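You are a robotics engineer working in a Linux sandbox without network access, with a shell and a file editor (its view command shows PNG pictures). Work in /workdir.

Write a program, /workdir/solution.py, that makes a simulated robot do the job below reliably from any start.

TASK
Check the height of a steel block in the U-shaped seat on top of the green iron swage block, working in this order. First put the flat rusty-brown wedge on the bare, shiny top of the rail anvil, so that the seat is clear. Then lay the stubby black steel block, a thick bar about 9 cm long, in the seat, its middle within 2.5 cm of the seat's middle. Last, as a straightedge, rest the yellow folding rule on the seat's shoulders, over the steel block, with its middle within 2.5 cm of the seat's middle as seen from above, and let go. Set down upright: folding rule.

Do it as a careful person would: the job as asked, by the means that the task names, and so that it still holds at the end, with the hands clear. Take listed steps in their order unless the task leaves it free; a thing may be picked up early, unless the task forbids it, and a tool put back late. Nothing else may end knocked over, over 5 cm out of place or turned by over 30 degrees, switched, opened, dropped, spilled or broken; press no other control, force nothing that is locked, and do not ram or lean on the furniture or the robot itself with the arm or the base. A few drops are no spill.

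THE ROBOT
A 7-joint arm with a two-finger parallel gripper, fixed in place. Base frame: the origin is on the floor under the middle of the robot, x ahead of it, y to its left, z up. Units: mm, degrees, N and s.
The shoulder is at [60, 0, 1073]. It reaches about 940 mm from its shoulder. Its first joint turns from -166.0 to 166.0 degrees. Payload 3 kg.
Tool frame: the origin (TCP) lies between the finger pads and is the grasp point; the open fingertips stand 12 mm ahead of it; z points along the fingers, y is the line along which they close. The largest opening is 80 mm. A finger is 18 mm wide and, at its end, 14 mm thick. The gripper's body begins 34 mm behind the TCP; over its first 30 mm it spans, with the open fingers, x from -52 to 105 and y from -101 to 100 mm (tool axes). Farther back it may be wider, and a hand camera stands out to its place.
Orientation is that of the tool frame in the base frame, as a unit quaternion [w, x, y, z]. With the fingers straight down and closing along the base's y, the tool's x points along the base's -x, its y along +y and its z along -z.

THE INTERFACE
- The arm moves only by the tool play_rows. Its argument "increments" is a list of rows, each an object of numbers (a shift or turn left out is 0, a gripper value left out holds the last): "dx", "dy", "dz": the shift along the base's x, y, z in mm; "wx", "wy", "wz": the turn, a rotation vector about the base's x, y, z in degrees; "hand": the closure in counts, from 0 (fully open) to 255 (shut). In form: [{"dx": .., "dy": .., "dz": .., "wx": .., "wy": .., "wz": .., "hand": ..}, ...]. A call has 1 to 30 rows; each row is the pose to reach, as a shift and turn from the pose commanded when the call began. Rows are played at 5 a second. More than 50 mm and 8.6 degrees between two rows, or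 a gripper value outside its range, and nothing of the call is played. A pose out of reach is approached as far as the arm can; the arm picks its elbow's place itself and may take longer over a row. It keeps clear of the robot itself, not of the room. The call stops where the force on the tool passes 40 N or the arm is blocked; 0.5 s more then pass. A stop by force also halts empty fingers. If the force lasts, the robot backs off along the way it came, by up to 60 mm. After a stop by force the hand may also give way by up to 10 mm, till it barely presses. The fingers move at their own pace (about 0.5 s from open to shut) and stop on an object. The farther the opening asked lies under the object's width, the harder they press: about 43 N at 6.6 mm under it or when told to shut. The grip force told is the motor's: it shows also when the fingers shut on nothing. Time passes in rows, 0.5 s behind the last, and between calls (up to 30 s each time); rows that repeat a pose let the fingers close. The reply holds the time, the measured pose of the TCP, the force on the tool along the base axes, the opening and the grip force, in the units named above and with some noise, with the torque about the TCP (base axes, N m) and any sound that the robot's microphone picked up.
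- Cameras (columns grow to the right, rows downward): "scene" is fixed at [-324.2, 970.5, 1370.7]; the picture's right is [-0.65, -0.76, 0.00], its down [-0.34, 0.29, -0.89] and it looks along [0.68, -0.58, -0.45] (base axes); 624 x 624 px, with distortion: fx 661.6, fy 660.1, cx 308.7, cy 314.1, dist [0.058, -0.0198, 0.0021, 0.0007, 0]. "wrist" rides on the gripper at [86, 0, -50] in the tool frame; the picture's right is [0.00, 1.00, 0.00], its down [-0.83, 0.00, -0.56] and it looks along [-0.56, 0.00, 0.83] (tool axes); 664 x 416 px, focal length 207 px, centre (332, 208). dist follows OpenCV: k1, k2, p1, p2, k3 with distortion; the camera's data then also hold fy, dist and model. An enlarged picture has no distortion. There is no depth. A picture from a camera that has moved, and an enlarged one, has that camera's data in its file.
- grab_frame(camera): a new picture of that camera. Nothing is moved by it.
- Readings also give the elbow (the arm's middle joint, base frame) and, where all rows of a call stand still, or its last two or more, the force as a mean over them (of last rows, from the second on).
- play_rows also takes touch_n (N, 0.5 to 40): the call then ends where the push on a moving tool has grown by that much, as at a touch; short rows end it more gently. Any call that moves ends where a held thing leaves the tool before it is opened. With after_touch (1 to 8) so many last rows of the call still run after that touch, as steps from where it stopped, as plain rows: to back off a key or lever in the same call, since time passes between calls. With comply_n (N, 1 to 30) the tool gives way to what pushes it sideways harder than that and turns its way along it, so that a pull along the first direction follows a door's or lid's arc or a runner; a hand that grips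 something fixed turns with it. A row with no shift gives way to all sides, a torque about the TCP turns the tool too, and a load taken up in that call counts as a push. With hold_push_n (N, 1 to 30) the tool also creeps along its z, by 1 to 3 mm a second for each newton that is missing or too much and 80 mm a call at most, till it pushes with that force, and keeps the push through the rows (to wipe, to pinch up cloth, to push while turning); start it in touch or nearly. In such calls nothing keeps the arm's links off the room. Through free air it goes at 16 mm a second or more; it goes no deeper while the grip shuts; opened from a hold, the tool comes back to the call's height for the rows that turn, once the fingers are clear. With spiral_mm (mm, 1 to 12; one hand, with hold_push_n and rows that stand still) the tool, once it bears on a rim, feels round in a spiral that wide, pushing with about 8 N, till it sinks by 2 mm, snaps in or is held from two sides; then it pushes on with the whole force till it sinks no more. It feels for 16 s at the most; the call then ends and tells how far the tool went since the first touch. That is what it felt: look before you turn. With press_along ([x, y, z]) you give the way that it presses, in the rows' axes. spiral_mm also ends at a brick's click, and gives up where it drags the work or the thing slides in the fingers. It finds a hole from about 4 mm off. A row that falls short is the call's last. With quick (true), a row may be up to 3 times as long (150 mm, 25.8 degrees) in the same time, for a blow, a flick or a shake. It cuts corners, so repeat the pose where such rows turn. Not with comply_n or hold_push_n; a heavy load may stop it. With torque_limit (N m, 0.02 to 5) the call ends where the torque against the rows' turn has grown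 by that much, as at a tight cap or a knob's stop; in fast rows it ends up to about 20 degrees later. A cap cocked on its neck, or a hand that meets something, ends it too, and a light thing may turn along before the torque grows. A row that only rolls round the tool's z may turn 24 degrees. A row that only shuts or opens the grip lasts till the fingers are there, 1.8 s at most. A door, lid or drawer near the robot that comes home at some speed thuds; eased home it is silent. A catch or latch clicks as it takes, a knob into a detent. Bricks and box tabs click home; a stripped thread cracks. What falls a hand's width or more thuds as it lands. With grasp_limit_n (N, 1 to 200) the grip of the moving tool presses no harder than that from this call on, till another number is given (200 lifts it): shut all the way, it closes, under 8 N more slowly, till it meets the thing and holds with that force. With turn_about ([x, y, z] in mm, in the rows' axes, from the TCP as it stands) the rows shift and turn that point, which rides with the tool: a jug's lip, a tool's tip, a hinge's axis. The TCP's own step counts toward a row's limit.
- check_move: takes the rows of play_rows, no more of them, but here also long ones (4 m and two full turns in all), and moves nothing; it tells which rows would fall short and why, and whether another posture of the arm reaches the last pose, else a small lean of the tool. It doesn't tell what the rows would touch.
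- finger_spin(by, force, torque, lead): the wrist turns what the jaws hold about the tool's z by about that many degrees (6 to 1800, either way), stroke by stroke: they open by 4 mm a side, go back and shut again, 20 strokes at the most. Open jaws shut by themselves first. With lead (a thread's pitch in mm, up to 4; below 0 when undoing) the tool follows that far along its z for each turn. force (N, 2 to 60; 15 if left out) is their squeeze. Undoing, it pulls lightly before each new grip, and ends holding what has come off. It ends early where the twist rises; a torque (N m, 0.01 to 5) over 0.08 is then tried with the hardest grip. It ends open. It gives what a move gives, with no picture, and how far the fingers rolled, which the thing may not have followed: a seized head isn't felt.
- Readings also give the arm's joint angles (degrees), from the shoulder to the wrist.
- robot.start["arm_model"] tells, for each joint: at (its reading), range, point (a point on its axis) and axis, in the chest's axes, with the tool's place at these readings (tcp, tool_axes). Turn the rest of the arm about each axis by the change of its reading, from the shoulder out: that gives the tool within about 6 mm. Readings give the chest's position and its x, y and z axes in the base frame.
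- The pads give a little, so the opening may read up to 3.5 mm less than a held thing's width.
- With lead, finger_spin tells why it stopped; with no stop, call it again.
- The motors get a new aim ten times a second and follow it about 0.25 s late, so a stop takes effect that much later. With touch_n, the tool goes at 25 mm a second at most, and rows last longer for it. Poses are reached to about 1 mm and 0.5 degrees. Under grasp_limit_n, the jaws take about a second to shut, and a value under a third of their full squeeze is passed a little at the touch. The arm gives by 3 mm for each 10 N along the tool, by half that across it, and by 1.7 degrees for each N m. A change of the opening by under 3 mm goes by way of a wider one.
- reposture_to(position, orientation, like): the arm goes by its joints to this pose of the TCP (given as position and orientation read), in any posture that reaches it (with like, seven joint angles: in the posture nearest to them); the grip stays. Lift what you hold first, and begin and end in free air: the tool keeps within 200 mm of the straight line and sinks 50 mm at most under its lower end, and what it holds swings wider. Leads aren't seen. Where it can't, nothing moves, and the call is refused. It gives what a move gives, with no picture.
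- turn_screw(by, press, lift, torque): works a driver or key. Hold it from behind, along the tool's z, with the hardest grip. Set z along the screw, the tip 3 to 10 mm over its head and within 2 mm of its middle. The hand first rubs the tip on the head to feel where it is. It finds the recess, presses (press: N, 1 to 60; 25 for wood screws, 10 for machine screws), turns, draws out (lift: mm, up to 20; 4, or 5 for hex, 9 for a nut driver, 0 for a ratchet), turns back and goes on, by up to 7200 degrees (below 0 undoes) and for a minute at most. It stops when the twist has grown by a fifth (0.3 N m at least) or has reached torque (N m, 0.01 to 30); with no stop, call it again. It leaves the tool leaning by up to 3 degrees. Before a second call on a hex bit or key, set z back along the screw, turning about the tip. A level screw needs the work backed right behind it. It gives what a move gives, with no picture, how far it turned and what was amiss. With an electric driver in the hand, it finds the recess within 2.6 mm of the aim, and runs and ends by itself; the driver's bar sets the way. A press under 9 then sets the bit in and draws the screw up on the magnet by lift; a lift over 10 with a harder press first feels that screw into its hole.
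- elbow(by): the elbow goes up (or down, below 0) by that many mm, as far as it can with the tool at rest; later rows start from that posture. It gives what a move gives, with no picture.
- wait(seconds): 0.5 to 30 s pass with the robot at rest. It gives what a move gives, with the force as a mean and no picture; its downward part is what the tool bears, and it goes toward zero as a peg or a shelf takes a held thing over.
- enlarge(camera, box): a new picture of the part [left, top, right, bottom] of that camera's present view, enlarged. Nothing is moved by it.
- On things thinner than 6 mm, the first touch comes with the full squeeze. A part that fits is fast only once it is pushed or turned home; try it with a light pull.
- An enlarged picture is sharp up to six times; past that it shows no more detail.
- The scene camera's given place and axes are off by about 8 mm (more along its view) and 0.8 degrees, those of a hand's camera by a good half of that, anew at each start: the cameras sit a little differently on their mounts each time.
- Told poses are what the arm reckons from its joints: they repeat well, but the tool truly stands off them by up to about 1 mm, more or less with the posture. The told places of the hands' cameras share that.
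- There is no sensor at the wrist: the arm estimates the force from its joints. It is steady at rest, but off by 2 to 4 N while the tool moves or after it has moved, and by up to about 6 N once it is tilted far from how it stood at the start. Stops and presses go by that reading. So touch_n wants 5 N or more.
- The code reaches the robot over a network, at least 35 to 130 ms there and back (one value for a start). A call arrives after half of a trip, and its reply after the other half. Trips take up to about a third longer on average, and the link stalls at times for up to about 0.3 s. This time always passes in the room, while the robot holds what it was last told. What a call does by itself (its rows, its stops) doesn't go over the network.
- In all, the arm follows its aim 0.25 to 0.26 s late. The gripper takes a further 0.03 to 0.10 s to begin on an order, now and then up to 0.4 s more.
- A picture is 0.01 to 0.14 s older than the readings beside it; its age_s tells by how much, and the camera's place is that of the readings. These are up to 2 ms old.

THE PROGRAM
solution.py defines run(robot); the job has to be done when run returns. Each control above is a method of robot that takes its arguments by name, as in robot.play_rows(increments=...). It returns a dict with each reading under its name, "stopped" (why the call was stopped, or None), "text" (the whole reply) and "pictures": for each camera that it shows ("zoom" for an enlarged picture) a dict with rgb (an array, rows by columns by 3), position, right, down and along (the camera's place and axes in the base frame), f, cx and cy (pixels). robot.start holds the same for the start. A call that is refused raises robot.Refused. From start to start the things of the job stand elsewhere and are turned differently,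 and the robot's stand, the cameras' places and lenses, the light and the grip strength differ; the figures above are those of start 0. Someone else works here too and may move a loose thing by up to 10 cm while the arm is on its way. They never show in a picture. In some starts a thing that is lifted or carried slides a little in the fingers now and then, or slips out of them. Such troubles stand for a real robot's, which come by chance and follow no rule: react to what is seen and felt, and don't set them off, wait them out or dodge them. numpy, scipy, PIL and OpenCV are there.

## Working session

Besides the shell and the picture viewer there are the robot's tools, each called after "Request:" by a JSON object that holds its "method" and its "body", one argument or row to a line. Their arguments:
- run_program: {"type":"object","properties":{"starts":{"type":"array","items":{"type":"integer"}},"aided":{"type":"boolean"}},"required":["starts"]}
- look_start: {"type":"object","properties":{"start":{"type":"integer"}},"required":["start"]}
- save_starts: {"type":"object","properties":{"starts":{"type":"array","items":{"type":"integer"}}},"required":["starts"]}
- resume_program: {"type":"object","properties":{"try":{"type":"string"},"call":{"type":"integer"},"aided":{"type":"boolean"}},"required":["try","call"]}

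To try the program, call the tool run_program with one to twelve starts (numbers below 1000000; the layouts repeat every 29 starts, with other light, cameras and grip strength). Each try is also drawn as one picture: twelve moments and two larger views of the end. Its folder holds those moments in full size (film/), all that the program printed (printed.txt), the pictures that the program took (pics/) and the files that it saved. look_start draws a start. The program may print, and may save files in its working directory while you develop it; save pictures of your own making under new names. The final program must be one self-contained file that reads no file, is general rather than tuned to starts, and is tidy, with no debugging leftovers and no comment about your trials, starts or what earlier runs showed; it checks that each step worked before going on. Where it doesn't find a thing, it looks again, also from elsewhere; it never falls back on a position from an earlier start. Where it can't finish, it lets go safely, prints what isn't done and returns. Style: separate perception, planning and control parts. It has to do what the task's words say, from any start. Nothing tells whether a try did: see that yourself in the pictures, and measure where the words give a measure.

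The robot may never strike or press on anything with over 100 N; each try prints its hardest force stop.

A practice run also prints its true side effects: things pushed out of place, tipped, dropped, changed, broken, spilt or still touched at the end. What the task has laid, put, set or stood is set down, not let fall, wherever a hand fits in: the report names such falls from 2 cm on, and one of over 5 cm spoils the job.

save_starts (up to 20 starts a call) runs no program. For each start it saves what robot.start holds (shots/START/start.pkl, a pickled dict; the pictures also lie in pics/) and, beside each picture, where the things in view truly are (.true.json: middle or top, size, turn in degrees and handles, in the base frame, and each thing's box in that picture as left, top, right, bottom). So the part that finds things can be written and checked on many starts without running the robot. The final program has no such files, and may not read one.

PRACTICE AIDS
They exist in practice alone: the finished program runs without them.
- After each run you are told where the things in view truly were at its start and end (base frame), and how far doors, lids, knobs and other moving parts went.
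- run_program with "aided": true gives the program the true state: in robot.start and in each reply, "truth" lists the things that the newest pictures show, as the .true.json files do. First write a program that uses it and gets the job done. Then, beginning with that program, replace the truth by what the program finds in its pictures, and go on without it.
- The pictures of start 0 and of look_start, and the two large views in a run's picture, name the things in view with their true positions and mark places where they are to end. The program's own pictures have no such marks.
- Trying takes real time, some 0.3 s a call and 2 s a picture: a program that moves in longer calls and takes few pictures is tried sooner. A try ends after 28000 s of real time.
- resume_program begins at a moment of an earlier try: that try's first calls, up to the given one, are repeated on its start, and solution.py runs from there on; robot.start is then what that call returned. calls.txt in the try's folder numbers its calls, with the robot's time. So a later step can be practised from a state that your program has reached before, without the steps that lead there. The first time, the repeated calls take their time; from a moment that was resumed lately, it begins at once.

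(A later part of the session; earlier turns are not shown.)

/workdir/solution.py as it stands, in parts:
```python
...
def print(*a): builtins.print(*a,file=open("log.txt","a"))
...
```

Request:
{"method": "run_program", "body": {
  "starts": [0,1,2,4,5,9,11,14,15,16],
  "aided": true
}}

```text
start 0: the program ran to its end; ended at 119 s after 81 calls; force stops 0; side effects: none; picture: runs/004_start0/film.png
truly, at the start (base frame, mm): rusty wedge middle [240.0, 516.0, 1019.0], turned 135.0 degrees; anvil face top [235.0, 735.0, 845.0], turned 92.0 degrees; stubby steel bar middle [477.0, 542.0, 718.0], turned 135.0 degrees; swage groove top [241.0, 515.0, 985.0], turned 92.0 degrees; folding rule middle [721.0, 297.0, 722.0], turned 135.0 degrees; swage block middle [241.0, 494.0, 931.0], turned 92.0 degrees
truly, at the end (base frame, mm): rusty wedge middle [235.0, 735.0, 849.0], turned -88.0 degrees; anvil face top [235.0, 735.0, 845.0], turned 92.0 degrees; stubby steel bar middle [248.0, 516.0, 997.0], turned -178.0 degrees; swage groove top [241.0, 515.0, 985.0], turned 92.0 degrees; folding rule middle [241.0, 515.0, 1032.0], turned 92.0 degrees; swage block middle [241.0, 494.0, 930.0], turned 92.0 degrees; chain link middle [330.0, 480.0, 725.0], turned to -5.0 degrees (shut 0.0, open 80.0); chain link middle [333.0, 509.0, 724.0], turned to 2.0 degrees (shut 0.0, open 80.0); chain link middle [325.0, 448.0, 728.0], turned to 2.5 degrees (shut 0.0, open 80.0); chain link middle [335.0, 538.0, 724.0], turned to -0.8 degrees (shut 0.0, open 80.0); chain link middle [336.0, 567.0, 724.0], turned to -3.7 degrees (shut 0.0, open 80.0); chain link middle [338.0, 596.0, 724.0], turned to 0.0 degrees (shut 0.0, open 80.0)
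truly, parts that move: chain link turns from 0 (shut) to 80 (open) degrees: -5 at the start, -5 to -5 on the way, -5 at the end; chain link turns from 0 (shut) to 80 (open) degrees: 2 at the start, 2 to 2 on the way, 2 at the end; chain link turns from 0 (shut) to 80 (open) degrees: 2.5 at the start, 2.5 to 2.5 on the way, 2.5 at the end; chain link turns from 0 (shut) to 80 (open) degrees: -0.8 at the start, -0.8 to -0.8 on the way, -0.8 at the end; chain link turns from 0 (shut) to 80 (open) degrees: 1.7 at the start, 1.7 to 1.7 on the way, 1.7 at the end; chain link turns from 0 (shut) to 80 (open) degrees: 2 at the start, 2 to 2 on the way, 2 at the end; chain link turns from 0 (shut) to 80 (open) degrees: -1 at the start, -1 to -1 on the way, -1 at the end; chain link turns from 0 (shut) to 80 (open) degrees: -3.7 at the start, -3.7 to -3.7 on the way, -3.7 at the end

start 1: the program ran to its end; ended at 97 s after 65 calls; force stops 0; side effects: none; picture: runs/004_start1/film.png
truly, at the start (base frame, mm): rusty wedge middle [240.0, 516.0, 1019.0], turned 135.0 degrees; anvil face top [235.0, 735.0, 845.0], turned 92.0 degrees; stubby steel bar middle [477.0, 542.0, 718.0], turned 135.0 degrees; swage groove top [241.0, 515.0, 985.0], turned 92.0 degrees; folding rule middle [721.0, 297.0, 722.0], turned 135.0 degrees; swage block middle [241.0, 494.0, 931.0], turned 92.0 degrees
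truly, at the end (base frame, mm): rusty wedge middle [235.0, 736.0, 849.0], turned -88.0 degrees; anvil face top [235.0, 735.0, 845.0], turned 92.0 degrees; stubby steel bar middle [234.0, 515.0, 997.0], turned 2.0 degrees; swage groove top [241.0, 515.0, 985.0], turned 92.0 degrees; folding rule middle [241.0, 514.0, 1032.0], turned -88.0 degrees; swage block middle [241.0, 494.0, 930.0], turned 92.0 degrees; chain link middle [330.0, 480.0, 725.0], turned to -5.0 degrees (shut 0.0, open 80.0); chain link middle [333.0, 509.0, 724.0], turned to 2.0 degrees (shut 0.0, open 80.0); chain link middle [325.0, 448.0, 728.0], turned to 2.5 degrees (shut 0.0, open 80.0); chain link middle [335.0, 538.0, 724.0], turned to -0.8 degrees (shut 0.0, open 80.0); chain link middle [323.0, 415.0, 733.0], turned to 1.7 degrees (shut 0.0, open 80.0); chain link middle [314.0, 384.0, 738.0], turned to -1.0 degrees (shut 0.0, open 80.0); chain link middle [277.0, 338.0, 752.0], turned to 2.0 degrees (shut 0.0, open 80.0); chain link middle [336.0, 567.0, 724.0], turned to -3.7 degrees (shut 0.0, open 80.0); chain link middle [298.0, 353.0, 742.0], turned to 5.3 degrees (shut 0.0, open 80.0); chain link middle [338.0, 596.0, 724.0], turned to 0.0 degrees (shut 0.0, open 80.0)
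truly, parts that move: chain link turns from 0 (shut) to 80 (open) degrees: -5 at the start, -5 to -5 on the way, -5 at the end; chain link turns from 0 (shut) to 80 (open) degrees: 2 at the start, 2 to 2 on the way, 2 at the end; chain link turns from 0 (shut) to 80 (open) degrees: 2.5 at the start, 2.5 to 2.5 on the way, 2.5 at the end; chain link turns from 0 (shut) to 80 (open) degrees: -0.8 at the start, -0.8 to -0.8 on the way, -0.8 at the end; chain link turns from 0 (shut) to 80 (open) degrees: 1.7 at the start, 1.7 to 1.7 on the way, 1.7 at the end; chain link turns from 0 (shut) to 80 (open) degrees: 2 at the start, 2 to 2 on the way, 2 at the end; chain link turns from 0 (shut) to 80 (open) degrees: -1 at the start, -1 to -1 on the way, -1 at the end; chain link turns from 0 (shut) to 80 (open) degrees: -3.7 at the start, -3.7 to -3.7 on the way, -3.7 at the end

start 2: the program crashed; ended at 72 s after 51 calls; force stops 0; side effects: none; picture: runs/004_start2/film.png
truly, at the start (base frame, mm): rusty wedge middle [382.0, 374.0, 1019.0], turned 135.0 degrees; anvil face top [376.0, 594.0, 845.0], turned 92.0 degrees; stubby steel bar middle [618.0, 400.0, 718.0], turned 135.0 degrees; swage groove top [382.0, 374.0, 985.0], turned 92.0 degrees; folding rule middle [863.0, 156.0, 722.0], turned 135.0 degrees; swage block middle [383.0, 353.0, 931.0], turned 92.0 degrees
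truly, at the end (base frame, mm): rusty wedge middle [377.0, 594.0, 849.0], turned -88.0 degrees; anvil face top [376.0, 594.0, 845.0], turned 92.0 degrees; stubby steel bar middle [376.0, 374.0, 997.0], turned 2.0 degrees; swage groove top [382.0, 374.0, 985.0], turned 92.0 degrees; folding rule middle [863.0, 156.0, 722.0], turned 135.0 degrees; swage block middle [383.0, 353.0, 931.0], turned 92.0 degrees; chain link middle [419.0, 196.0, 752.0], turned to 2.0 degrees (shut 0.0, open 80.0); chain link middle [467.0, 307.0, 728.0], turned to 2.5 degrees (shut 0.0, open 80.0); chain link middle [471.0, 338.0, 725.0], turned to -5.0 degrees (shut 0.0, open 80.0); chain link middle [464.0, 274.0, 733.0], turned to 1.7 degrees (shut 0.0, open 80.0); chain link middle [474.0, 367.0, 724.0], turned to 2.0 degrees (shut 0.0, open 80.0); chain link middle [455.0, 243.0, 738.0], turned to -1.0 degrees (shut 0.0, open 80.0); chain link middle [476.0, 396.0, 724.0], turned to -0.8 degrees (shut 0.0, open 80.0); chain link middle [440.0, 212.0, 742.0], turned to 5.3 degrees (shut 0.0, open 80.0); chain link middle [477.0, 425.0, 724.0], turned to -3.7 degrees (shut 0.0, open 80.0); chain link middle [428.0, 187.0, 746.0], turned to -6.9 degrees (shut 0.0, open 80.0)
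truly, parts that move: chain link turns from 0 (shut) to 80 (open) degrees: -5 at the start, -5 to -5 on the way, -5 at the end; chain link turns from 0 (shut) to 80 (open) degrees: 2 at the start, 2 to 2 on the way, 2 at the end; chain link turns from 0 (shut) to 80 (open) degrees: 2.5 at the start, 2.5 to 2.5 on the way, 2.5 at the end; chain link turns from 0 (shut) to 80 (open) degrees: -0.8 at the start, -0.8 to -0.8 on the way, -0.8 at the end; chain link turns from 0 (shut) to 80 (open) degrees: 1.7 at the start, 1.7 to 1.7 on the way, 1.7 at the end; chain link turns from 0 (shut) to 80 (open) degrees: 2 at the start, 2 to 2 on the way, 2 at the end; chain link turns from 0 (shut) to 80 (open) degrees: -1 at the start, -1 to -1 on the way, -1 at the end; chain link turns from 0 (shut) to 80 (open) degrees: -3.7 at the start, -3.7 to -3.7 on the way, -3.7 at the end
Traceback (most recent call last):
  File "solution.py", line 170, in run
    g,dz=pick('folding rule',[(0,0),(25,.6),(-25,.6),(50,1.5),(-50,1.5)],5,[-24,-16,-8,0,8,16,24],[-8,-4,0,4,8],45)
         ~~~~^^^^^^^^^^^^^^^^^^^^^^^^^^^^^^^^^^^^^^^^^^^^^^^^^^^^^^^^^^^^^^^^^^^^^^^^^^^^^^^^^^^^^^^^^^^^^^^^^^^^^^
  File "solution.py", line 145, in pick
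    travel(pose,q)
    ~~~~~~^^^^^^^^
  File "solution.py", line 126, in travel
    a.repost(hi,R,qq[0])
    ~~~~~~~~^^^^^^^^^^^^
  File "solution.py", line 100, in repost
    s.take(s.r.reposture_to(position=[float(v) for v in p],orientation=[float(v) for v in (x[3],*x[:3])],like=[float(v) for v in q])); s.say('repost'+str(q.round()))
           ~~~~~~~~~~~~~~~~^^^^^^^^^^^^^^^^^^^^^^^^^^^^^^^^^^^^^^^^^^^^^^^^^^^^^^^^^^^^^^^^^^^^^^^^^^^^^^^^^^^^^^^^^^^^^^^^^^^^^^^^^
Refused: it found no way there; nothing moved

start 4: the program crashed; ended at 70 s after 51 calls; force stops 0; side effects: none; picture: runs/004_start4/film.png
truly, at the start (base frame, mm): rusty wedge middle [311.0, 445.0, 1019.0], turned 135.0 degrees; anvil face top [306.0, 665.0, 845.0], turned 92.0 degrees; stubby steel bar middle [547.0, 471.0, 718.0], turned 135.0 degrees; swage groove top [311.0, 445.0, 985.0], turned 92.0 degrees; folding rule middle [792.0, 226.0, 722.0], turned 135.0 degrees; swage block middle [312.0, 424.0, 931.0], turned 92.0 degrees
truly, at the end (base frame, mm): rusty wedge middle [300.0, 668.0, 849.0], turned 113.0 degrees; anvil face top [306.0, 665.0, 845.0], turned 92.0 degrees; stubby steel bar middle [306.0, 445.0, 997.0], turned 2.0 degrees; swage groove top [311.0, 445.0, 985.0], turned 92.0 degrees; folding rule middle [792.0, 226.0, 722.0], turned 135.0 degrees; swage block middle [312.0, 424.0, 931.0], turned 92.0 degrees; chain link middle [348.0, 267.0, 752.0], turned to 2.0 degrees (shut 0.0, open 80.0); chain link middle [396.0, 378.0, 728.0], turned to 2.5 degrees (shut 0.0, open 80.0); chain link middle [401.0, 409.0, 725.0], turned to -5.0 degrees (shut 0.0, open 80.0); chain link middle [394.0, 345.0, 733.0], turned to 1.7 degrees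 (shut 0.0, open 80.0); chain link middle [404.0, 438.0, 724.0], turned to 2.0 degrees (shut 0.0, open 80.0); chain link middle [384.0, 313.0, 738.0], turned to -1.0 degrees (shut 0.0, open 80.0); chain link middle [405.0, 467.0, 724.0], turned to -0.8 degrees (shut 0.0, open 80.0); chain link middle [369.0, 282.0, 742.0], turned to 5.3 degrees (shut 0.0, open 80.0); chain link middle [407.0, 496.0, 724.0], turned to -3.7 degrees (shut 0.0, open 80.0); chain link middle [357.0, 258.0, 746.0], turned to -6.9 degrees (shut 0.0, open 80.0)
truly, parts that move: chain link turns from 0 (shut) to 80 (open) degrees: -5 at the start, -5 to -5 on the way, -5 at the end; chain link turns from 0 (shut) to 80 (open) degrees: 2 at the start, 2 to 2 on the way, 2 at the end; chain link turns from 0 (shut) to 80 (open) degrees: 2.5 at the start, 2.5 to 2.5 on the way, 2.5 at the end; chain link turns from 0 (shut) to 80 (open) degrees: 1.7 at the start, 1.7 to 1.7 on the way, 1.7 at the end; chain link turns from 0 (shut) to 80 (open) degrees: -0.8 at the start, -0.8 to -0.8 on the way, -0.8 at the end; chain link turns from 0 (shut) to 80 (open) degrees: -1 at the start, -1 to -1 on the way, -1 at the end; chain link turns from 0 (shut) to 80 (open) degrees: -3.7 at the start, -3.7 to -3.7 on the way, -3.7 at the end; chain link turns from 0 (shut) to 80 (open) degrees: 5.3 at the start, 5.3 to 5.3 on the way, 5.3 at the end
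Traceback (most recent call last):
  File "solution.py", line 170, in run
    g,dz=pick('folding rule',[(0,0),(25,.6),(-25,.6),(50,1.5),(-50,1.5)],5,[-24,-16,-8,0,8,16,24],[-8,-4,0,4,8],45)
         ~~~~^^^^^^^^^^^^^^^^^^^^^^^^^^^^^^^^^^^^^^^^^^^^^^^^^^^^^^^^^^^^^^^^^^^^^^^^^^^^^^^^^^^^^^^^^^^^^^^^^^^^^^
  File "solution.py", line 145, in pick
    travel(pose,q)
    ~~~~~~^^^^^^^^
  File "solution.py", line 126, in travel
    a.repost(hi,R,qq[0])
    ~~~~~~~~^^^^^^^^^^^^
  File "solution.py", line 100, in repost
    s.take(s.r.reposture_to(position=[float(v) for v in p],orientation=[float(v) for v in (x[3],*x[:3])],like=[float(v) for v in q])); s.say('repost'+str(q.round()))
           ~~~~~~~~~~~~~~~~^^^^^^^^^^^^^^^^^^^^^^^^^^^^^^^^^^^^^^^^^^^^^^^^^^^^^^^^^^^^^^^^^^^^^^^^^^^^^^^^^^^^^^^^^^^^^^^^^^^^^^^^^
Refused: it found no way there; nothing moved

start 5: the program crashed; ended at 68 s after 46 calls; force stops 0; side effects: none; picture: runs/004_start5/film.png
truly, at the start (base frame, mm): rusty wedge middle [346.0, 480.0, 1019.0], turned 135.0 degrees; anvil face top [341.0, 700.0, 845.0], turned 92.0 degrees; stubby steel bar middle [583.0, 506.0, 718.0], turned 135.0 degrees; swage groove top [347.0, 480.0, 985.0], turned 92.0 degrees; folding rule middle [827.0, 262.0, 722.0], turned 135.0 degrees; swage block middle [347.0, 459.0, 931.0], turned 92.0 degrees
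truly, at the end (base frame, mm): rusty wedge middle [340.0, 702.0, 849.0], turned 92.0 degrees; anvil face top [341.0, 700.0, 845.0], turned 92.0 degrees; stubby steel bar middle [338.0, 480.0, 997.0], turned 2.0 degrees; swage groove top [347.0, 480.0, 985.0], turned 92.0 degrees; folding rule middle [827.0, 262.0, 722.0], turned 135.0 degrees; swage block middle [347.0, 459.0, 931.0], turned 92.0 degrees; chain link middle [384.0, 303.0, 752.0], turned to 2.0 degrees (shut 0.0, open 80.0); chain link middle [431.0, 413.0, 728.0], turned to 2.5 degrees (shut 0.0, open 80.0); chain link middle [436.0, 445.0, 725.0], turned to -5.0 degrees (shut 0.0, open 80.0); chain link middle [439.0, 473.0, 724.0], turned to 2.0 degrees (shut 0.0, open 80.0); chain link middle [429.0, 380.0, 733.0], turned to 1.7 degrees (shut 0.0, open 80.0); chain link middle [420.0, 349.0, 738.0], turned to -1.0 degrees (shut 0.0, open 80.0); chain link middle [441.0, 502.0, 724.0], turned to -0.8 degrees (shut 0.0, open 80.0); chain link middle [442.0, 531.0, 724.0], turned to -3.7 degrees (shut 0.0, open 80.0); chain link middle [404.0, 318.0, 742.0], turned to 5.3 degrees (shut 0.0, open 80.0); chain link middle [393.0, 293.0, 746.0], turned to -6.9 degrees (shut 0.0, open 80.0)
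truly, parts that move: chain link turns from 0 (shut) to 80 (open) degrees: -5 at the start, -5 to -5 on the way, -5 at the end; chain link turns from 0 (shut) to 80 (open) degrees: 2 at the start, 2 to 2 on the way, 2 at the end; chain link turns from 0 (shut) to 80 (open) degrees: 2.5 at the start, 2.5 to 2.5 on the way, 2.5 at the end; chain link turns from 0 (shut) to 80 (open) degrees: -0.8 at the start, -0.8 to -0.8 on the way, -0.8 at the end; chain link turns from 0 (shut) to 80 (open) degrees: 1.7 at the start, 1.7 to 1.7 on the way, 1.7 at the end; chain link turns from 0 (shut) to 80 (open) degrees: 2 at the start, 2 to 2 on the way, 2 at the end; chain link turns from 0 (shut) to 80 (open) degrees: -1 at the start, -1 to -1 on the way, -1 at the end; chain link turns from 0 (shut) to 80 (open) degrees: -3.7 at the start, -3.7 to -3.7 on the way, -3.7 at the end
Traceback (most recent call last):
  File "solution.py", line 170, in run
    g,dz=pick('folding rule',[(0,0),(25,.6),(-25,.6),(50,1.5),(-50,1.5)],5,[-24,-16,-8,0,8,16,24],[-8,-4,0,4,8],45)
         ~~~~^^^^^^^^^^^^^^^^^^^^^^^^^^^^^^^^^^^^^^^^^^^^^^^^^^^^^^^^^^^^^^^^^^^^^^^^^^^^^^^^^^^^^^^^^^^^^^^^^^^^^^
  File "solution.py", line 145, in pick
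    travel(pose,q)
    ~~~~~~^^^^^^^^
  File "solution.py", line 126, in travel
    a.repost(hi,R,qq[0])
    ~~~~~~~~^^^^^^^^^^^^
  File "solution.py", line 100, in repost
    s.take(s.r.reposture_to(position=[float(v) for v in p],orientation=[float(v) for v in (x[3],*x[:3])],like=[float(v) for v in q])); s.say('repost'+str(q.round()))
           ~~~~~~~~~~~~~~~~^^^^^^^^^^^^^^^^^^^^^^^^^^^^^^^^^^^^^^^^^^^^^^^^^^^^^^^^^^^^^^^^^^^^^^^^^^^^^^^^^^^^^^^^^^^^^^^^^^^^^^^^^
Refused: it found no way there; nothing moved

start 9: the program ran to its end; ended at 96 s after 65 calls; force stops 0; side effects: none; picture: runs/004_start9/film.png
truly, at the start (base frame, mm): rusty wedge middle [480.0, -205.0, 1019.0], turned 45.0 degrees; anvil face top [700.0, -200.0, 845.0], turned 2.0 degrees; stubby steel bar middle [506.0, -441.0, 718.0], turned 45.0 degrees; swage groove top [480.0, -205.0, 985.0], turned 2.0 degrees; folding rule middle [261.0, -686.0, 722.0], turned 45.0 degrees; swage block middle [459.0, -206.0, 931.0], turned 2.0 degrees
truly, at the end (base frame, mm): rusty wedge middle [701.0, -201.0, 849.0], turned 2.0 degrees; anvil face top [700.0, -200.0, 845.0], turned 2.0 degrees; stubby steel bar middle [480.0, -214.0, 997.0], turned 92.0 degrees; folding rule middle [479.0, -205.0, 1032.0], turned -178.0 degrees; swage block middle [459.0, -206.0, 930.0], turned 2.0 degrees; chain link middle [444.0, -295.0, 725.0], turned to -5.0 degrees (shut 0.0, open 80.0); chain link middle [473.0, -298.0, 724.0], turned to 2.0 degrees (shut 0.0, open 80.0); chain link middle [413.0, -290.0, 728.0], turned to 2.5 degrees (shut 0.0, open 80.0); chain link middle [502.0, -299.0, 724.0], turned to -0.8 degrees (shut 0.0, open 80.0); chain link middle [380.0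, -288.0, 733.0], turned to 1.7 degrees (shut 0.0, open 80.0); chain link middle [349.0, -278.0, 738.0], turned to -1.0 degrees (shut 0.0, open 80.0); chain link middle [531.0, -301.0, 724.0], turned to -3.7 degrees (shut 0.0, open 80.0); chain link middle [318.0, -263.0, 742.0], turned to 5.3 degrees (shut 0.0, open 80.0); chain link middle [560.0, -303.0, 724.0], turned to 0.0 degrees (shut 0.0, open 80.0)
truly, parts that move: chain link turns from 0 (shut) to 80 (open) degrees: -5 at the start, -5 to -5 on the way, -5 at the end; chain link turns from 0 (shut) to 80 (open) degrees: 2 at the start, 2 to 2 on the way, 2 at the end; chain link turns from 0 (shut) to 80 (open) degrees: 2.5 at the start, 2.5 to 2.5 on the way, 2.5 at the end; chain link turns from 0 (shut) to 80 (open) degrees: 1.7 at the start, 1.7 to 1.7 on the way, 1.7 at the end; chain link turns from 0 (shut) to 80 (open) degrees: -0.8 at the start, -0.8 to -0.8 on the way, -0.8 at the end; chain link turns from 0 (shut) to 80 (open) degrees: 2 at the start, 2 to 2 on the way, 2 at the end; chain link turns from 0 (shut) to 80 (open) degrees: -1 at the start, -1 to -1 on the way, -1 at the end; chain link turns from 0 (shut) to 80 (open) degrees: -3.7 at the start, -3.7 to -3.7 on the way, -3.7 at the end

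start 11: the program ran to its end; ended at 97 s after 65 calls; force stops 0; side effects: none; picture: runs/004_start11/film.png
truly, at the start (base frame, mm): rusty wedge middle [485.0, 95.0, 1019.0], turned 90.0 degrees; anvil face top [636.0, 254.0, 845.0], turned 47.0 degrees; stubby steel bar middle [670.0, -54.0, 718.0], turned 90.0 degrees; swage groove top [485.0, 94.0, 985.0], turned 47.0 degrees; folding rule middle [670.0, -400.0, 722.0], turned 90.0 degrees; swage block middle [470.0, 79.0, 931.0], turned 47.0 degrees
truly, at the end (base frame, mm): rusty wedge middle [637.0, 257.0, 849.0], turned 47.0 degrees; anvil face top [636.0, 254.0, 845.0], turned 47.0 degrees; stubby steel bar middle [479.0, 100.0, 997.0], turned -43.0 degrees; swage groove top [485.0, 94.0, 985.0], turned 47.0 degrees; folding rule middle [486.0, 95.0, 1032.0], turned -133.0 degrees; swage block middle [470.0, 79.0, 930.0], turned 47.0 degrees; chain link middle [523.0, 6.0, 725.0], turned to -5.0 degrees (shut 0.0, open 80.0); chain link middle [545.0, 24.0, 724.0], turned to 2.0 degrees (shut 0.0, open 80.0); chain link middle [497.0, -13.0, 728.0], turned to 2.5 degrees (shut 0.0, open 80.0); chain link middle [567.0, 44.0, 724.0], turned to -0.8 degrees (shut 0.0, open 80.0); chain link middle [472.0, -35.0, 733.0], turned to 1.7 degrees (shut 0.0, open 80.0); chain link middle [443.0, -50.0, 738.0], turned to -1.0 degrees (shut 0.0, open 80.0); chain link middle [588.0, 63.0, 724.0], turned to -3.7 degrees (shut 0.0, open 80.0); chain link middle [385.0, -57.0, 752.0], turned to 2.0 degrees (shut 0.0, open 80.0); chain link middle [611.0, 82.0, 724.0], turned to 0.0 degrees (shut 0.0, open 80.0); chain link middle [411.0, -61.0, 742.0], turned to 5.3 degrees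 (shut 0.0, open 80.0)
truly, parts that move: chain link turns from 0 (shut) to 80 (open) degrees: -5 at the start, -5 to -5 on the way, -5 at the end; chain link turns from 0 (shut) to 80 (open) degrees: 2 at the start, 2 to 2 on the way, 2 at the end; chain link turns from 0 (shut) to 80 (open) degrees: 2.5 at the start, 2.5 to 2.5 on the way, 2.5 at the end; chain link turns from 0 (shut) to 80 (open) degrees: -0.8 at the start, -0.8 to -0.8 on the way, -0.8 at the end; chain link turns from 0 (shut) to 80 (open) degrees: 1.7 at the start, 1.7 to 1.7 on the way, 1.7 at the end; chain link turns from 0 (shut) to 80 (open) degrees: 2 at the start, 2 to 2 on the way, 2 at the end; chain link turns from 0 (shut) to 80 (open) degrees: -1 at the start, -1 to -1 on the way, -1 at the end; chain link turns from 0 (shut) to 80 (open) degrees: -3.7 at the start, -3.7 to -3.7 on the way, -3.7 at the end

start 14: the program crashed; ended at 70 s after 46 calls; force stops 0; side effects: none; picture: runs/004_start14/film.png
truly, at the start (base frame, mm): rusty wedge middle [585.0, 195.0, 1019.0], turned 90.0 degrees; anvil face top [736.0, 354.0, 845.0], turned 47.0 degrees; stubby steel bar middle [770.0, 46.0, 718.0], turned 90.0 degrees; swage groove top [584.0, 195.0, 985.0], turned 47.0 degrees; folding rule middle [770.0, -300.0, 722.0], turned 90.0 degrees; swage block middle [570.0, 179.0, 931.0], turned 47.0 degrees
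truly, at the end (base frame, mm): rusty wedge middle [735.0, 354.0, 849.0], turned 47.0 degrees; anvil face top [736.0, 354.0, 845.0], turned 47.0 degrees; stubby steel bar middle [588.0, 191.0, 997.0], turned 137.0 degrees; swage groove top [584.0, 195.0, 985.0], turned 47.0 degrees; folding rule middle [770.0, -300.0, 722.0], turned 90.0 degrees; swage block middle [570.0, 179.0, 931.0], turned 47.0 degrees; chain link middle [645.0, 125.0, 724.0], turned to 2.0 degrees (shut 0.0, open 80.0); chain link middle [623.0, 106.0, 725.0], turned to -5.0 degrees (shut 0.0, open 80.0); chain link middle [597.0, 87.0, 728.0], turned to 2.5 degrees (shut 0.0, open 80.0); chain link middle [667.0, 144.0, 724.0], turned to -0.8 degrees (shut 0.0, open 80.0); chain link middle [572.0, 66.0, 733.0], turned to 1.7 degrees (shut 0.0, open 80.0); chain link middle [688.0, 163.0, 724.0], turned to -3.7 degrees (shut 0.0, open 80.0); chain link middle [543.0, 50.0, 738.0], turned to -1.0 degrees (shut 0.0, open 80.0); chain link middle [710.0, 182.0, 724.0], turned to 0.0 degrees (shut 0.0, open 80.0); chain link middle [485.0, 43.0, 752.0], turned to 2.0 degrees (shut 0.0, open 80.0); chain link middle [511.0, 39.0, 742.0], turned to 5.3 degrees (shut 0.0, open 80.0)
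truly, parts that move: chain link turns from 0 (shut) to 80 (open) degrees: -5 at the start, -5 to -5 on the way, -5 at the end; chain link turns from 0 (shut) to 80 (open) degrees: 2 at the start, 2 to 2 on the way, 2 at the end; chain link turns from 0 (shut) to 80 (open) degrees: 2.5 at the start, 2.5 to 2.5 on the way, 2.5 at the end; chain link turns from 0 (shut) to 80 (open) degrees: -0.8 at the start, -0.8 to -0.8 on the way, -0.8 at the end; chain link turns from 0 (shut) to 80 (open) degrees: 1.7 at the start, 1.7 to 1.7 on the way, 1.7 at the end; chain link turns from 0 (shut) to 80 (open) degrees: 2 at the start, 2 to 2 on the way, 2 at the end; chain link turns from 0 (shut) to 80 (open) degrees: -1 at the start, -1 to -1 on the way, -1 at the end; chain link turns from 0 (shut) to 80 (open) degrees: -3.7 at the start, -3.7 to -3.7 on the way, -3.7 at the end
Traceback (most recent call last):
  File "solution.py", line 170, in run
    g,dz=pick('folding rule',[(0,0),(25,.6),(-25,.6),(50,1.5),(-50,1.5)],5,[-24,-16,-8,0,8,16,24],[-8,-4,0,4,8],45)
         ~~~~^^^^^^^^^^^^^^^^^^^^^^^^^^^^^^^^^^^^^^^^^^^^^^^^^^^^^^^^^^^^^^^^^^^^^^^^^^^^^^^^^^^^^^^^^^^^^^^^^^^^^^
  File "solution.py", line 145, in pick
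    travel(pose,q)
    ~~~~~~^^^^^^^^
  File "solution.py", line 126, in travel
    a.repost(hi,R,qq[0])
    ~~~~~~~~^^^^^^^^^^^^
  File "solution.py", line 100, in repost
    s.take(s.r.reposture_to(position=[float(v) for v in p],orientation=[float(v) for v in (x[3],*x[:3])],like=[float(v) for v in q])); s.say('repost'+str(q.round()))
           ~~~~~~~~~~~~~~~~^^^^^^^^^^^^^^^^^^^^^^^^^^^^^^^^^^^^^^^^^^^^^^^^^^^^^^^^^^^^^^^^^^^^^^^^^^^^^^^^^^^^^^^^^^^^^^^^^^^^^^^^^
Refused: it found no way there; nothing moved

start 15: the program ran to its end; ended at 96 s after 66 calls; force stops 0; side effects: none; picture: runs/004_start15/film.png
truly, at the start (base frame, mm): rusty wedge middle [382.0, 445.0, 1019.0], turned 135.0 degrees; anvil face top [376.0, 665.0, 845.0], turned 92.0 degrees; stubby steel bar middle [618.0, 471.0, 718.0], turned 135.0 degrees; swage groove top [382.0, 445.0, 985.0], turned 92.0 degrees; folding rule middle [863.0, 226.0, 722.0], turned 135.0 degrees; swage block middle [383.0, 424.0, 931.0], turned 92.0 degrees
truly, at the end (base frame, mm): rusty wedge middle [375.0, 667.0, 849.0], turned -88.0 degrees; anvil face top [376.0, 665.0, 845.0], turned 92.0 degrees; stubby steel bar middle [388.0, 445.0, 997.0], turned -178.0 degrees; folding rule middle [382.0, 446.0, 1032.0], turned -88.0 degrees; swage block middle [383.0, 424.0, 930.0], turned 92.0 degrees; chain link middle [419.0, 267.0, 752.0], turned to 2.0 degrees (shut 0.0, open 80.0); chain link middle [464.0, 345.0, 733.0], turned to 1.7 degrees (shut 0.0, open 80.0); chain link middle [455.0, 313.0, 738.0], turned to -1.0 degrees (shut 0.0, open 80.0); chain link middle [467.0, 378.0, 728.0], turned to 2.5 degrees (shut 0.0, open 80.0); chain link middle [471.0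, 409.0, 725.0], turned to -5.0 degrees (shut 0.0, open 80.0); chain link middle [474.0, 438.0, 724.0], turned to 2.0 degrees (shut 0.0, open 80.0); chain link middle [440.0, 282.0, 742.0], turned to 5.3 degrees (shut 0.0, open 80.0); chain link middle [476.0, 467.0, 724.0], turned to -0.8 degrees (shut 0.0, open 80.0); chain link middle [428.0, 258.0, 746.0], turned to -6.9 degrees (shut 0.0, open 80.0); chain link middle [477.0, 496.0, 724.0], turned to -3.7 degrees (shut 0.0, open 80.0); chain link middle [480.0, 525.0, 724.0], turned to 0.0 degrees (shut 0.0, open 80.0)
truly, parts that move: chain link turns from 0 (shut) to 80 (open) degrees: -5 at the start, -5 to -5 on the way, -5 at the end; chain link turns from 0 (shut) to 80 (open) degrees: 2 at the start, 2 to 2 on the way, 2 at the end; chain link turns from 0 (shut) to 80 (open) degrees: 2.5 at the start, 2.5 to 2.5 on the way, 2.5 at the end; chain link turns from 0 (shut) to 80 (open) degrees: -0.8 at the start, -0.8 to -0.8 on the way, -0.8 at the end; chain link turns from 0 (shut) to 80 (open) degrees: 1.7 at the start, 1.7 to 1.7 on the way, 1.7 at the end; chain link turns from 0 (shut) to 80 (open) degrees: 2 at the start, 2 to 2 on the way, 2 at the end; chain link turns from 0 (shut) to 80 (open) degrees: -1 at the start, -1 to -1 on the way, -1 at the end; chain link turns from 0 (shut) to 80 (open) degrees: -3.7 at the start, -3.7 to -3.7 on the way, -3.7 at the end

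start 16: the program ran to its end; ended at 97 s after 65 calls; force stops 0; side effects: none; picture: runs/004_start16/film.png
truly, at the start (base frame, mm): rusty wedge middle [485.0, 45.0, 1019.0], turned 90.0 degrees; anvil face top [636.0, 204.0, 845.0], turned 47.0 degrees; stubby steel bar middle [670.0, -104.0, 718.0], turned 90.0 degrees; swage groove top [485.0, 44.0, 985.0], turned 47.0 degrees; folding rule middle [670.0, -450.0, 722.0], turned 90.0 degrees; swage block middle [470.0, 29.0, 931.0], turned 47.0 degrees
truly, at the end (base frame, mm): rusty wedge middle [635.0, 204.0, 849.0], turned 47.0 degrees; stubby steel bar middle [480.0, 49.0, 997.0], turned -43.0 degrees; swage groove top [485.0, 44.0, 985.0], turned 47.0 degrees; folding rule middle [485.0, 44.0, 1032.0], turned -133.0 degrees; swage block middle [470.0, 29.0, 930.0], turned 47.0 degrees; chain link middle [523.0, -44.0, 725.0], turned to -5.0 degrees (shut 0.0, open 80.0); chain link middle [545.0, -26.0, 724.0], turned to 2.0 degrees (shut 0.0, open 80.0); chain link middle [497.0, -63.0, 728.0], turned to 2.5 degrees (shut 0.0, open 80.0); chain link middle [567.0, -6.0, 724.0], turned to -0.8 degrees (shut 0.0, open 80.0); chain link middle [472.0, -85.0, 733.0], turned to 1.7 degrees (shut 0.0, open 80.0); chain link middle [443.0, -100.0, 738.0], turned to -1.0 degrees (shut 0.0, open 80.0); chain link middle [385.0, -107.0, 752.0], turned to 2.0 degrees (shut 0.0, open 80.0); chain link middle [588.0, 13.0, 724.0], turned to -3.7 degrees (shut 0.0, open 80.0); chain link middle [411.0, -111.0, 742.0], turned to 5.3 degrees (shut 0.0, open 80.0); chain link middle [611.0, 32.0, 724.0], turned to 0.0 degrees (shut 0.0, open 80.0); chain link middle [385.0, -120.0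, 746.0], turned to -6.9 degrees (shut 0.0, open 80.0)
truly, parts that move: chain link turns from 0 (shut) to 80 (open) degrees: -5 at the start, -5 to -5 on the way, -5 at the end; chain link turns from 0 (shut) to 80 (open) degrees: 2 at the start, 2 to 2 on the way, 2 at the end; chain link turns from 0 (shut) to 80 (open) degrees: 2.5 at the start, 2.5 to 2.5 on the way, 2.5 at the end; chain link turns from 0 (shut) to 80 (open) degrees: -0.8 at the start, -0.8 to -0.8 on the way, -0.8 at the end; chain link turns from 0 (shut) to 80 (open) degrees: 1.7 at the start, 1.7 to 1.7 on the way, 1.7 at the end; chain link turns from 0 (shut) to 80 (open) degrees: 2 at the start, 2 to 2 on the way, 2 at the end; chain link turns from 0 (shut) to 80 (open) degrees: -1 at the start, -1 to -1 on the way, -1 at the end; chain link turns from 0 (shut) to 80 (open) degrees: -3.7 at the start, -3.7 to -3.7 on the way, -3.7 at the end
```

```bash
cd /workdir; cat > dev/short.py <<'E'
import sys,re
for l in open(sys.argv[1]):
    l=re.sub(r' M \[.*?\]','',l); l=re.sub(r' q \[.*','',l); l=re.sub(r'stopped in row (\d+): (.{22}).*? F',r'STOP\1 \2 F',l); l=l.replace('.0,',',').replace('.0]',']').replace('None ','').replace('   LOOK','  L')
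    print(l.rstrip()[:150])
E
for s in 0 1 2 4 5 9 11 14 15 16; do echo == $s $(grep -c MOVED runs/004_start$s/log.txt) $(grep -c '^grip' runs/004_start$s/log.txt); grep -E '^(lift|up|pre|touch)' -A1 runs/004_start$s/log.txt | grep -o 'LOOK.*' | sed -E 's/LOOK ([a-z]+).*\] ([-0-9.]+) ([0-9]+) \[.*in tool (.*)/\1 t\3 \4/' | tr -d '.' | tr -s ' ' | tr '\n' ';'; echo; done
```

```text
== 0 1 8
rusty t2 [-1 0 67];rusty t2 [1 0 8];rusty t2 [ 0 -0 8];rusty t3 [-0 -1 9];stubby t0 [-37 39 63];stubby t0 [35 0 63];stubby t0 [35 -0 3];stubby t0 [35 -0 3];stubby t0 [34 -0 3];folding t0 [-1 0 65];folding t0 [ 1 -3 45];folding t0 [-0 -0 64];folding t0 [-0 1 6];folding t0 [-0 1 6];folding t0 [1 0 6];
== 1 0 6
rusty t2 [-0 -0 66];rusty t2 [-0 -0 8];rusty t2 [ 0 -0 8];rusty t2 [0 0 8];stubby t0 [34 0 63];stubby t0 [35 -1 2];stubby t0 [35 0 3];stubby t0 [35 -1 3];folding t0 [-1 -1 65];folding t0 [0 0 5];folding t0 [1 0 5];folding t0 [ 0 -0 5];
== 2 1 4
rusty t2 [-1 -0 67];rusty t3 [-1 0 8];rusty t3 [-0 1 8];rusty t2 [0 0 7];stubby t0 [ -1 -63 63];stubby t0 [34 -2 63];stubby t0 [36 -0 4];stubby t0 [36 0 3];stubby t1 [37 -0 3];
== 4 1 4
rusty t2 [ 0 0 67];rusty t2 [0 0 7];rusty t2 [-1 -0 8];rusty t21 [ 4 1 14];stubby t0 [ 14 -51 63];stubby t0 [36 0 63];stubby t0 [35 -1 3];stubby t0 [35 0 3];stubby t10 [37 1 8];
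== 5 0 4
rusty t2 [ 1 -0 67];rusty t2 [-0 -0 10];rusty t2 [-0 0 9];rusty t7 [ 1 -1 13];stubby t0 [35 -0 62];stubby t8 [36 -1 6];stubby t10 [35 -0 7];stubby t14 [34 -1 9];
== 9 0 6
rusty t2 [-0 0 66];rusty t2 [ 1 -0 8];rusty t2 [1 0 9];rusty t2 [1 1 8];stubby t0 [26 1 68];stubby t0 [34 -0 10];stubby t6 [34 1 13];stubby t7 [34 -1 13];folding t0 [-0 -0 65];folding t0 [ 0 -1 6];folding t0 [ 0 -0 5];folding t0 [ 1 -0 5];
== 11 0 6
rusty t2 [-0 -0 67];rusty t2 [ 0 -0 8];rusty t2 [ 0 -0 8];rusty t6 [ 3 -1 12];stubby t0 [36 0 63];stubby t0 [35 -0 3];stubby t0 [36 -0 4];stubby t22 [32 -0 13];folding t0 [ 0 -0 66];folding t1 [-0 1 4];folding t1 [-1 0 4];folding t0 [-2 1 5];
== 14 0 4
rusty t2 [ 0 0 68];rusty t3 [-0 -0 9];rusty t3 [-0 -1 9];rusty t3 [-1 -0 9];stubby t0 [34 -0 62];stubby t0 [36 -1 3];stubby t27 [33 -1 16];stubby t22 [34 0 15];
== 15 0 6
rusty t2 [ 0 -0 67];rusty t2 [0 0 8];rusty t2 [-0 1 9];rusty t2 [ 2 -1 8];stubby t0 [35 -0 63];stubby t0 [36 0 3];stubby t0 [35 -0 3];stubby t0 [36 1 3];folding t0 [ -6 -10 74];folding t8 [-21 1 17];folding t8 [-21 1 17];folding t0 [-22 1 17];
== 16 0 6
rusty t2 [-0 0 67];rusty t3 [-1 0 8];rusty t3 [-0 0 8];rusty t3 [-1 -1 7];stubby t0 [26 0 68];stubby t0 [34 -0 10];stubby t0 [34 -0 10];stubby t0 [33 -1 10];folding t0 [ 0 0 66];folding t0 [0 0 5];folding t0 [0 0 5];folding t0 [0 0 5];
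```

```bash
cd /workdir; python3 dev/short.py runs/004_start0/log.txt | sed -n '/stubby/,$p' | grep -v CHOOSE | cut -c1-110 | sed -n '1,9p;24,50p'; echo; python3 dev/short.py runs/004_start14/log.txt | sed -n '/stubby/,$p' | cut -c1-120| sed -n '7,24p'; echo;  python3 dev/short.py runs/004_start4/log.txt | sed -n '9,24p'| cut -c1-120
```

```text
  L stubby steel bar [477, 542, 718] 135.0 0 [705, 731] in tool [-203.  236.  208.]
up 29.4 [234.8, 734.7, 1120.6] F [-2, -0.9, 0.3] w 36.0 0.0
repost[ 31.  25.  24.  80. -10.  78. 100.] 37.2 [501.3, 516.9, 1120.1] F [-1.3, -2.1, -0.2] w 36.0 0.1
pre 39.9 [502.1, 517.9, 781.2] F [0.2, -1, 0] w 50.1 0.0
  L stubby steel bar [556, 519, 718] 130.0 0 [705, 731] in tool [-37.  39.  63.]
MOVED
  L stubby steel bar [556, 519, 718] 130.0 0 [705, 731] in tool [-37.  39.  63.]
up 42.8 [502.5, 517.7, 1119.8] F [0.1, -1.8, -0.2] w 50.1 0.1
repost[44. 31.  0. 67. -0. 82. 94.] 44.3 [578.6, 492.4, 1119.9] F [-1.4, -1.6, 0.4] w 50.1 0.0
   dz -0.6000000000000227
  L stubby steel bar [248, 516, 997] -178.0 0 [984, 1011] in tool [35. -0.  3.]
grip 67.4 [282.6, 517.4, 1000.3] F [-0.5, -1.2, -0.2] w 40.2 0.2
  L stubby steel bar [248, 516, 997] -178.0 1 [984, 1010] in tool [35. -0.  3.]
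leave 69.3 [283.1, 516.8, 1070.2] F [-0.7, 0.6, 0] w 40.2 0.1
  L stubby steel bar [248, 516, 997] -178.0 1 [984, 1010] in tool [35.  1. 73.]
  L folding rule [721, 297, 722] 135.0 0 [705, 739] in tool [-430. -234.  348.]
up 71.1 [283.3, 516.5, 1120.3] F [-1.9, -2, -0.5] w 40.2 0.0
repost[24. 34.  0. 62. -0. 84. 69.] 73.5 [721.2, 296.5, 1120] F [-0.9, -0.7, -0.7] w 40.2 0.0
pre 76.1 [720.8, 297.6, 786.8] F [0.9, -0.6, -0.5] w 45.3 0.1
  L folding rule [721, 297, 722] 135.0 0 [705, 739] in tool [-1.  0. 65.]
at 79.5 [721.1, 296.6, 727.3] F [0, -1, 0.3] w 45.3 0.0
grip 80.9 [721.2, 296.6, 727.3] F [0, -0.8, 0.1] w 16.8 40.5
  L folding rule [721, 297, 722] 135.0 0 [705, 739] in tool [0. 0. 5.]
lift 83.2 [721.5, 296.8, 767.1] STOP6 the held thing left th F [-1.2, -2.2, 1.6] w 0.0 29.7
  L folding rule [719, 295, 722] 135.0 0 [705, 739] in tool [ 1. -3. 45.]
grip 85.0 [721.4, 296.8, 767] F [-2.1, -2.5, 1.9] w 79.8 0.1
  L folding rule [719, 295, 722] 135.0 0 [705, 739] in tool [ 1. -3. 45.]
up 88.0 [720.8, 297.1, 1120.2] F [-1.2, 0, -0.8] w 79.8 0.0
repost[24. 33.  0. 64. -0. 83. 69.] 88.9 [718.8, 294.9, 1120.6] F [0.3, -0.3, -0.4] w 79.8 0.0
pre 91.5 [719.4, 295.4, 785.9] F [1.1, 0.3, 0.4] w 44.7 0.0
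  L folding rule [719, 295, 722] 135.0 0 [705, 739] in tool [-0. -0. 64.]
at 95.0 [718.4, 294.1, 727.1] F [0.9, -1.3, -0.1] w 44.7 0.1
grip 96.4 [718.9, 294.5, 727.6] F [0.1, -1.7, 0.7] w 16.8 43.1
  L folding rule [719, 295, 722] 135.0 0 [705, 739] in tool [0. 0. 6.]
lift 98.4 [718.5, 294.7, 767.6] F [-1, -0.7, -0.2] w 16.8 42.7
  L folding rule [719, 295, 762] 135.0 0 [745, 779] in tool [-0.  1.  6.]

at 49.1 [769.9, 10.9, 721.6] F [-1.8, 0.2, -0.4] w 50.2 0.0
grip 50.5 [769.9, 10.7, 721.7] F [-1.2, -0.4, -0.9] w 24.3 21.4
  L stubby steel bar [769, 46, 718] 89.0 0 [705, 731] in tool [35. -1.  4.]
lift 52.5 [769.8, 10.4, 761.5] F [-0.6, -0.3, -4] w 24.3 20.6
  L stubby steel bar [769, 46, 758] 89.0 0 [745, 771] in tool [36. -1.  3.]
CHOOSE stubby steel bar (array([-0.7313537 ,  0.68199836,  0.        ]),) [ 17.  10.   0. 117.   0.  53.  60.] 2.5972800
up 56.5 [769.9, 10.6, 1119.5] F [0.8, 2, -5.2] w 24.3 21.1
  L stubby steel bar [769, 44, 1103] 90.0 27 [1071, 1135] in tool [33. -1. 16.]
repost[ 17.   4.  -0. 107.   0.  70.  60.] 58.9 [614.7, 166.2, 1120.3] F [-0.3, -0.6, -5.7] w 24.3 21.1
  L stubby steel bar [590, 189, 1104] 137.0 28 [1071, 1136] in tool [34. -0. 16.]
pre 60.7 [614.9, 166.3, 1026.8] F [0.1, 0.5, -3.3] w 24.3 20.7
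  L stubby steel bar [590, 190, 1012] 137.0 22 [982, 1042] in tool [34.  0. 15.]
touch 64.5 [614.6, 167, 1001.6] STOP15 the force on the tool  F [-0.9, 0, -2.9] w 24.3 21.1
   dz 0.6000000000000227
  L stubby steel bar [588, 191, 997] 137.0 0 [984, 1010] in tool [36. -0.  5.]
grip 66.1 [614.7, 167, 1001.6] F [-0.5, 0, -1.9] w 40.3 0.0
  L stubby steel bar [588, 191, 997] 137.0 1 [984, 1011] in tool [36. -1.  5.]
leave 68.1 [614.5, 166.3, 1071.2] F [-1.3, -0.4, -1.7] w 40.3 0.0

lift 9.1 [310.9, 444.6, 1066.2] F [0.5, 1.6, -2] w 16.2 26.2
  L rusty wedge [311, 445, 1059] 135.0 2 [1053, 1064] in tool [0. 0. 7.]
CHOOSE rusty wedge (array([-0.0348995 ,  0.99939083,  0.        ]),) [  70.   43.    0.   88.    0.   50. -202.] 1.13333
up 10.5 [310.8, 444.5, 1119.9] F [-0.9, -0.4, -0.5] w 16.2 26.3
  L rusty wedge [311, 444, 1112] 135.0 2 [1107, 1117] in tool [-1. -0.  8.]
repost[  70.   30.   -0.   69.    0.   81. -202.] 18.5 [306.3, 664.5, 1120] F [-1.7, 0.7, -2.3] w 16.2 25.9
  L rusty wedge [308, 666, 1110] 92.0 4 [1102, 1117] in tool [ 1.  2. 10.]
pre 21.3 [306, 664.9, 881.1] F [-0.3, 0.9, -1] w 16.2 26.2
  L rusty wedge [307, 669, 867] 92.0 21 [845, 888] in tool [ 4.  1. 14.]
touch 22.6 [306, 665.3, 877.9] STOP4 the held thing left th F [-1.1, -1.6, 0.9] w 0.0 19.3
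   dz 21.899999999999977
  L rusty wedge [300, 668, 849] 113.0 0 [845, 853] in tool [ 3. -6. 29.]
grip 24.0 [306, 665.3, 877.8] F [-1.3, -0.7, 1.5] w 36.0 0.0
  L rusty wedge [300, 668, 849] 113.0 0 [845, 853] in tool [ 3. -6. 29.]
leave 25.8 [305.8, 665.2, 947.3] F [-0.5, 0.6, -0.8] w 36.0 0.1
  L rusty wedge [300, 668, 849] 113.0 0 [845, 853] in tool [ 3. -6. 98.]
```

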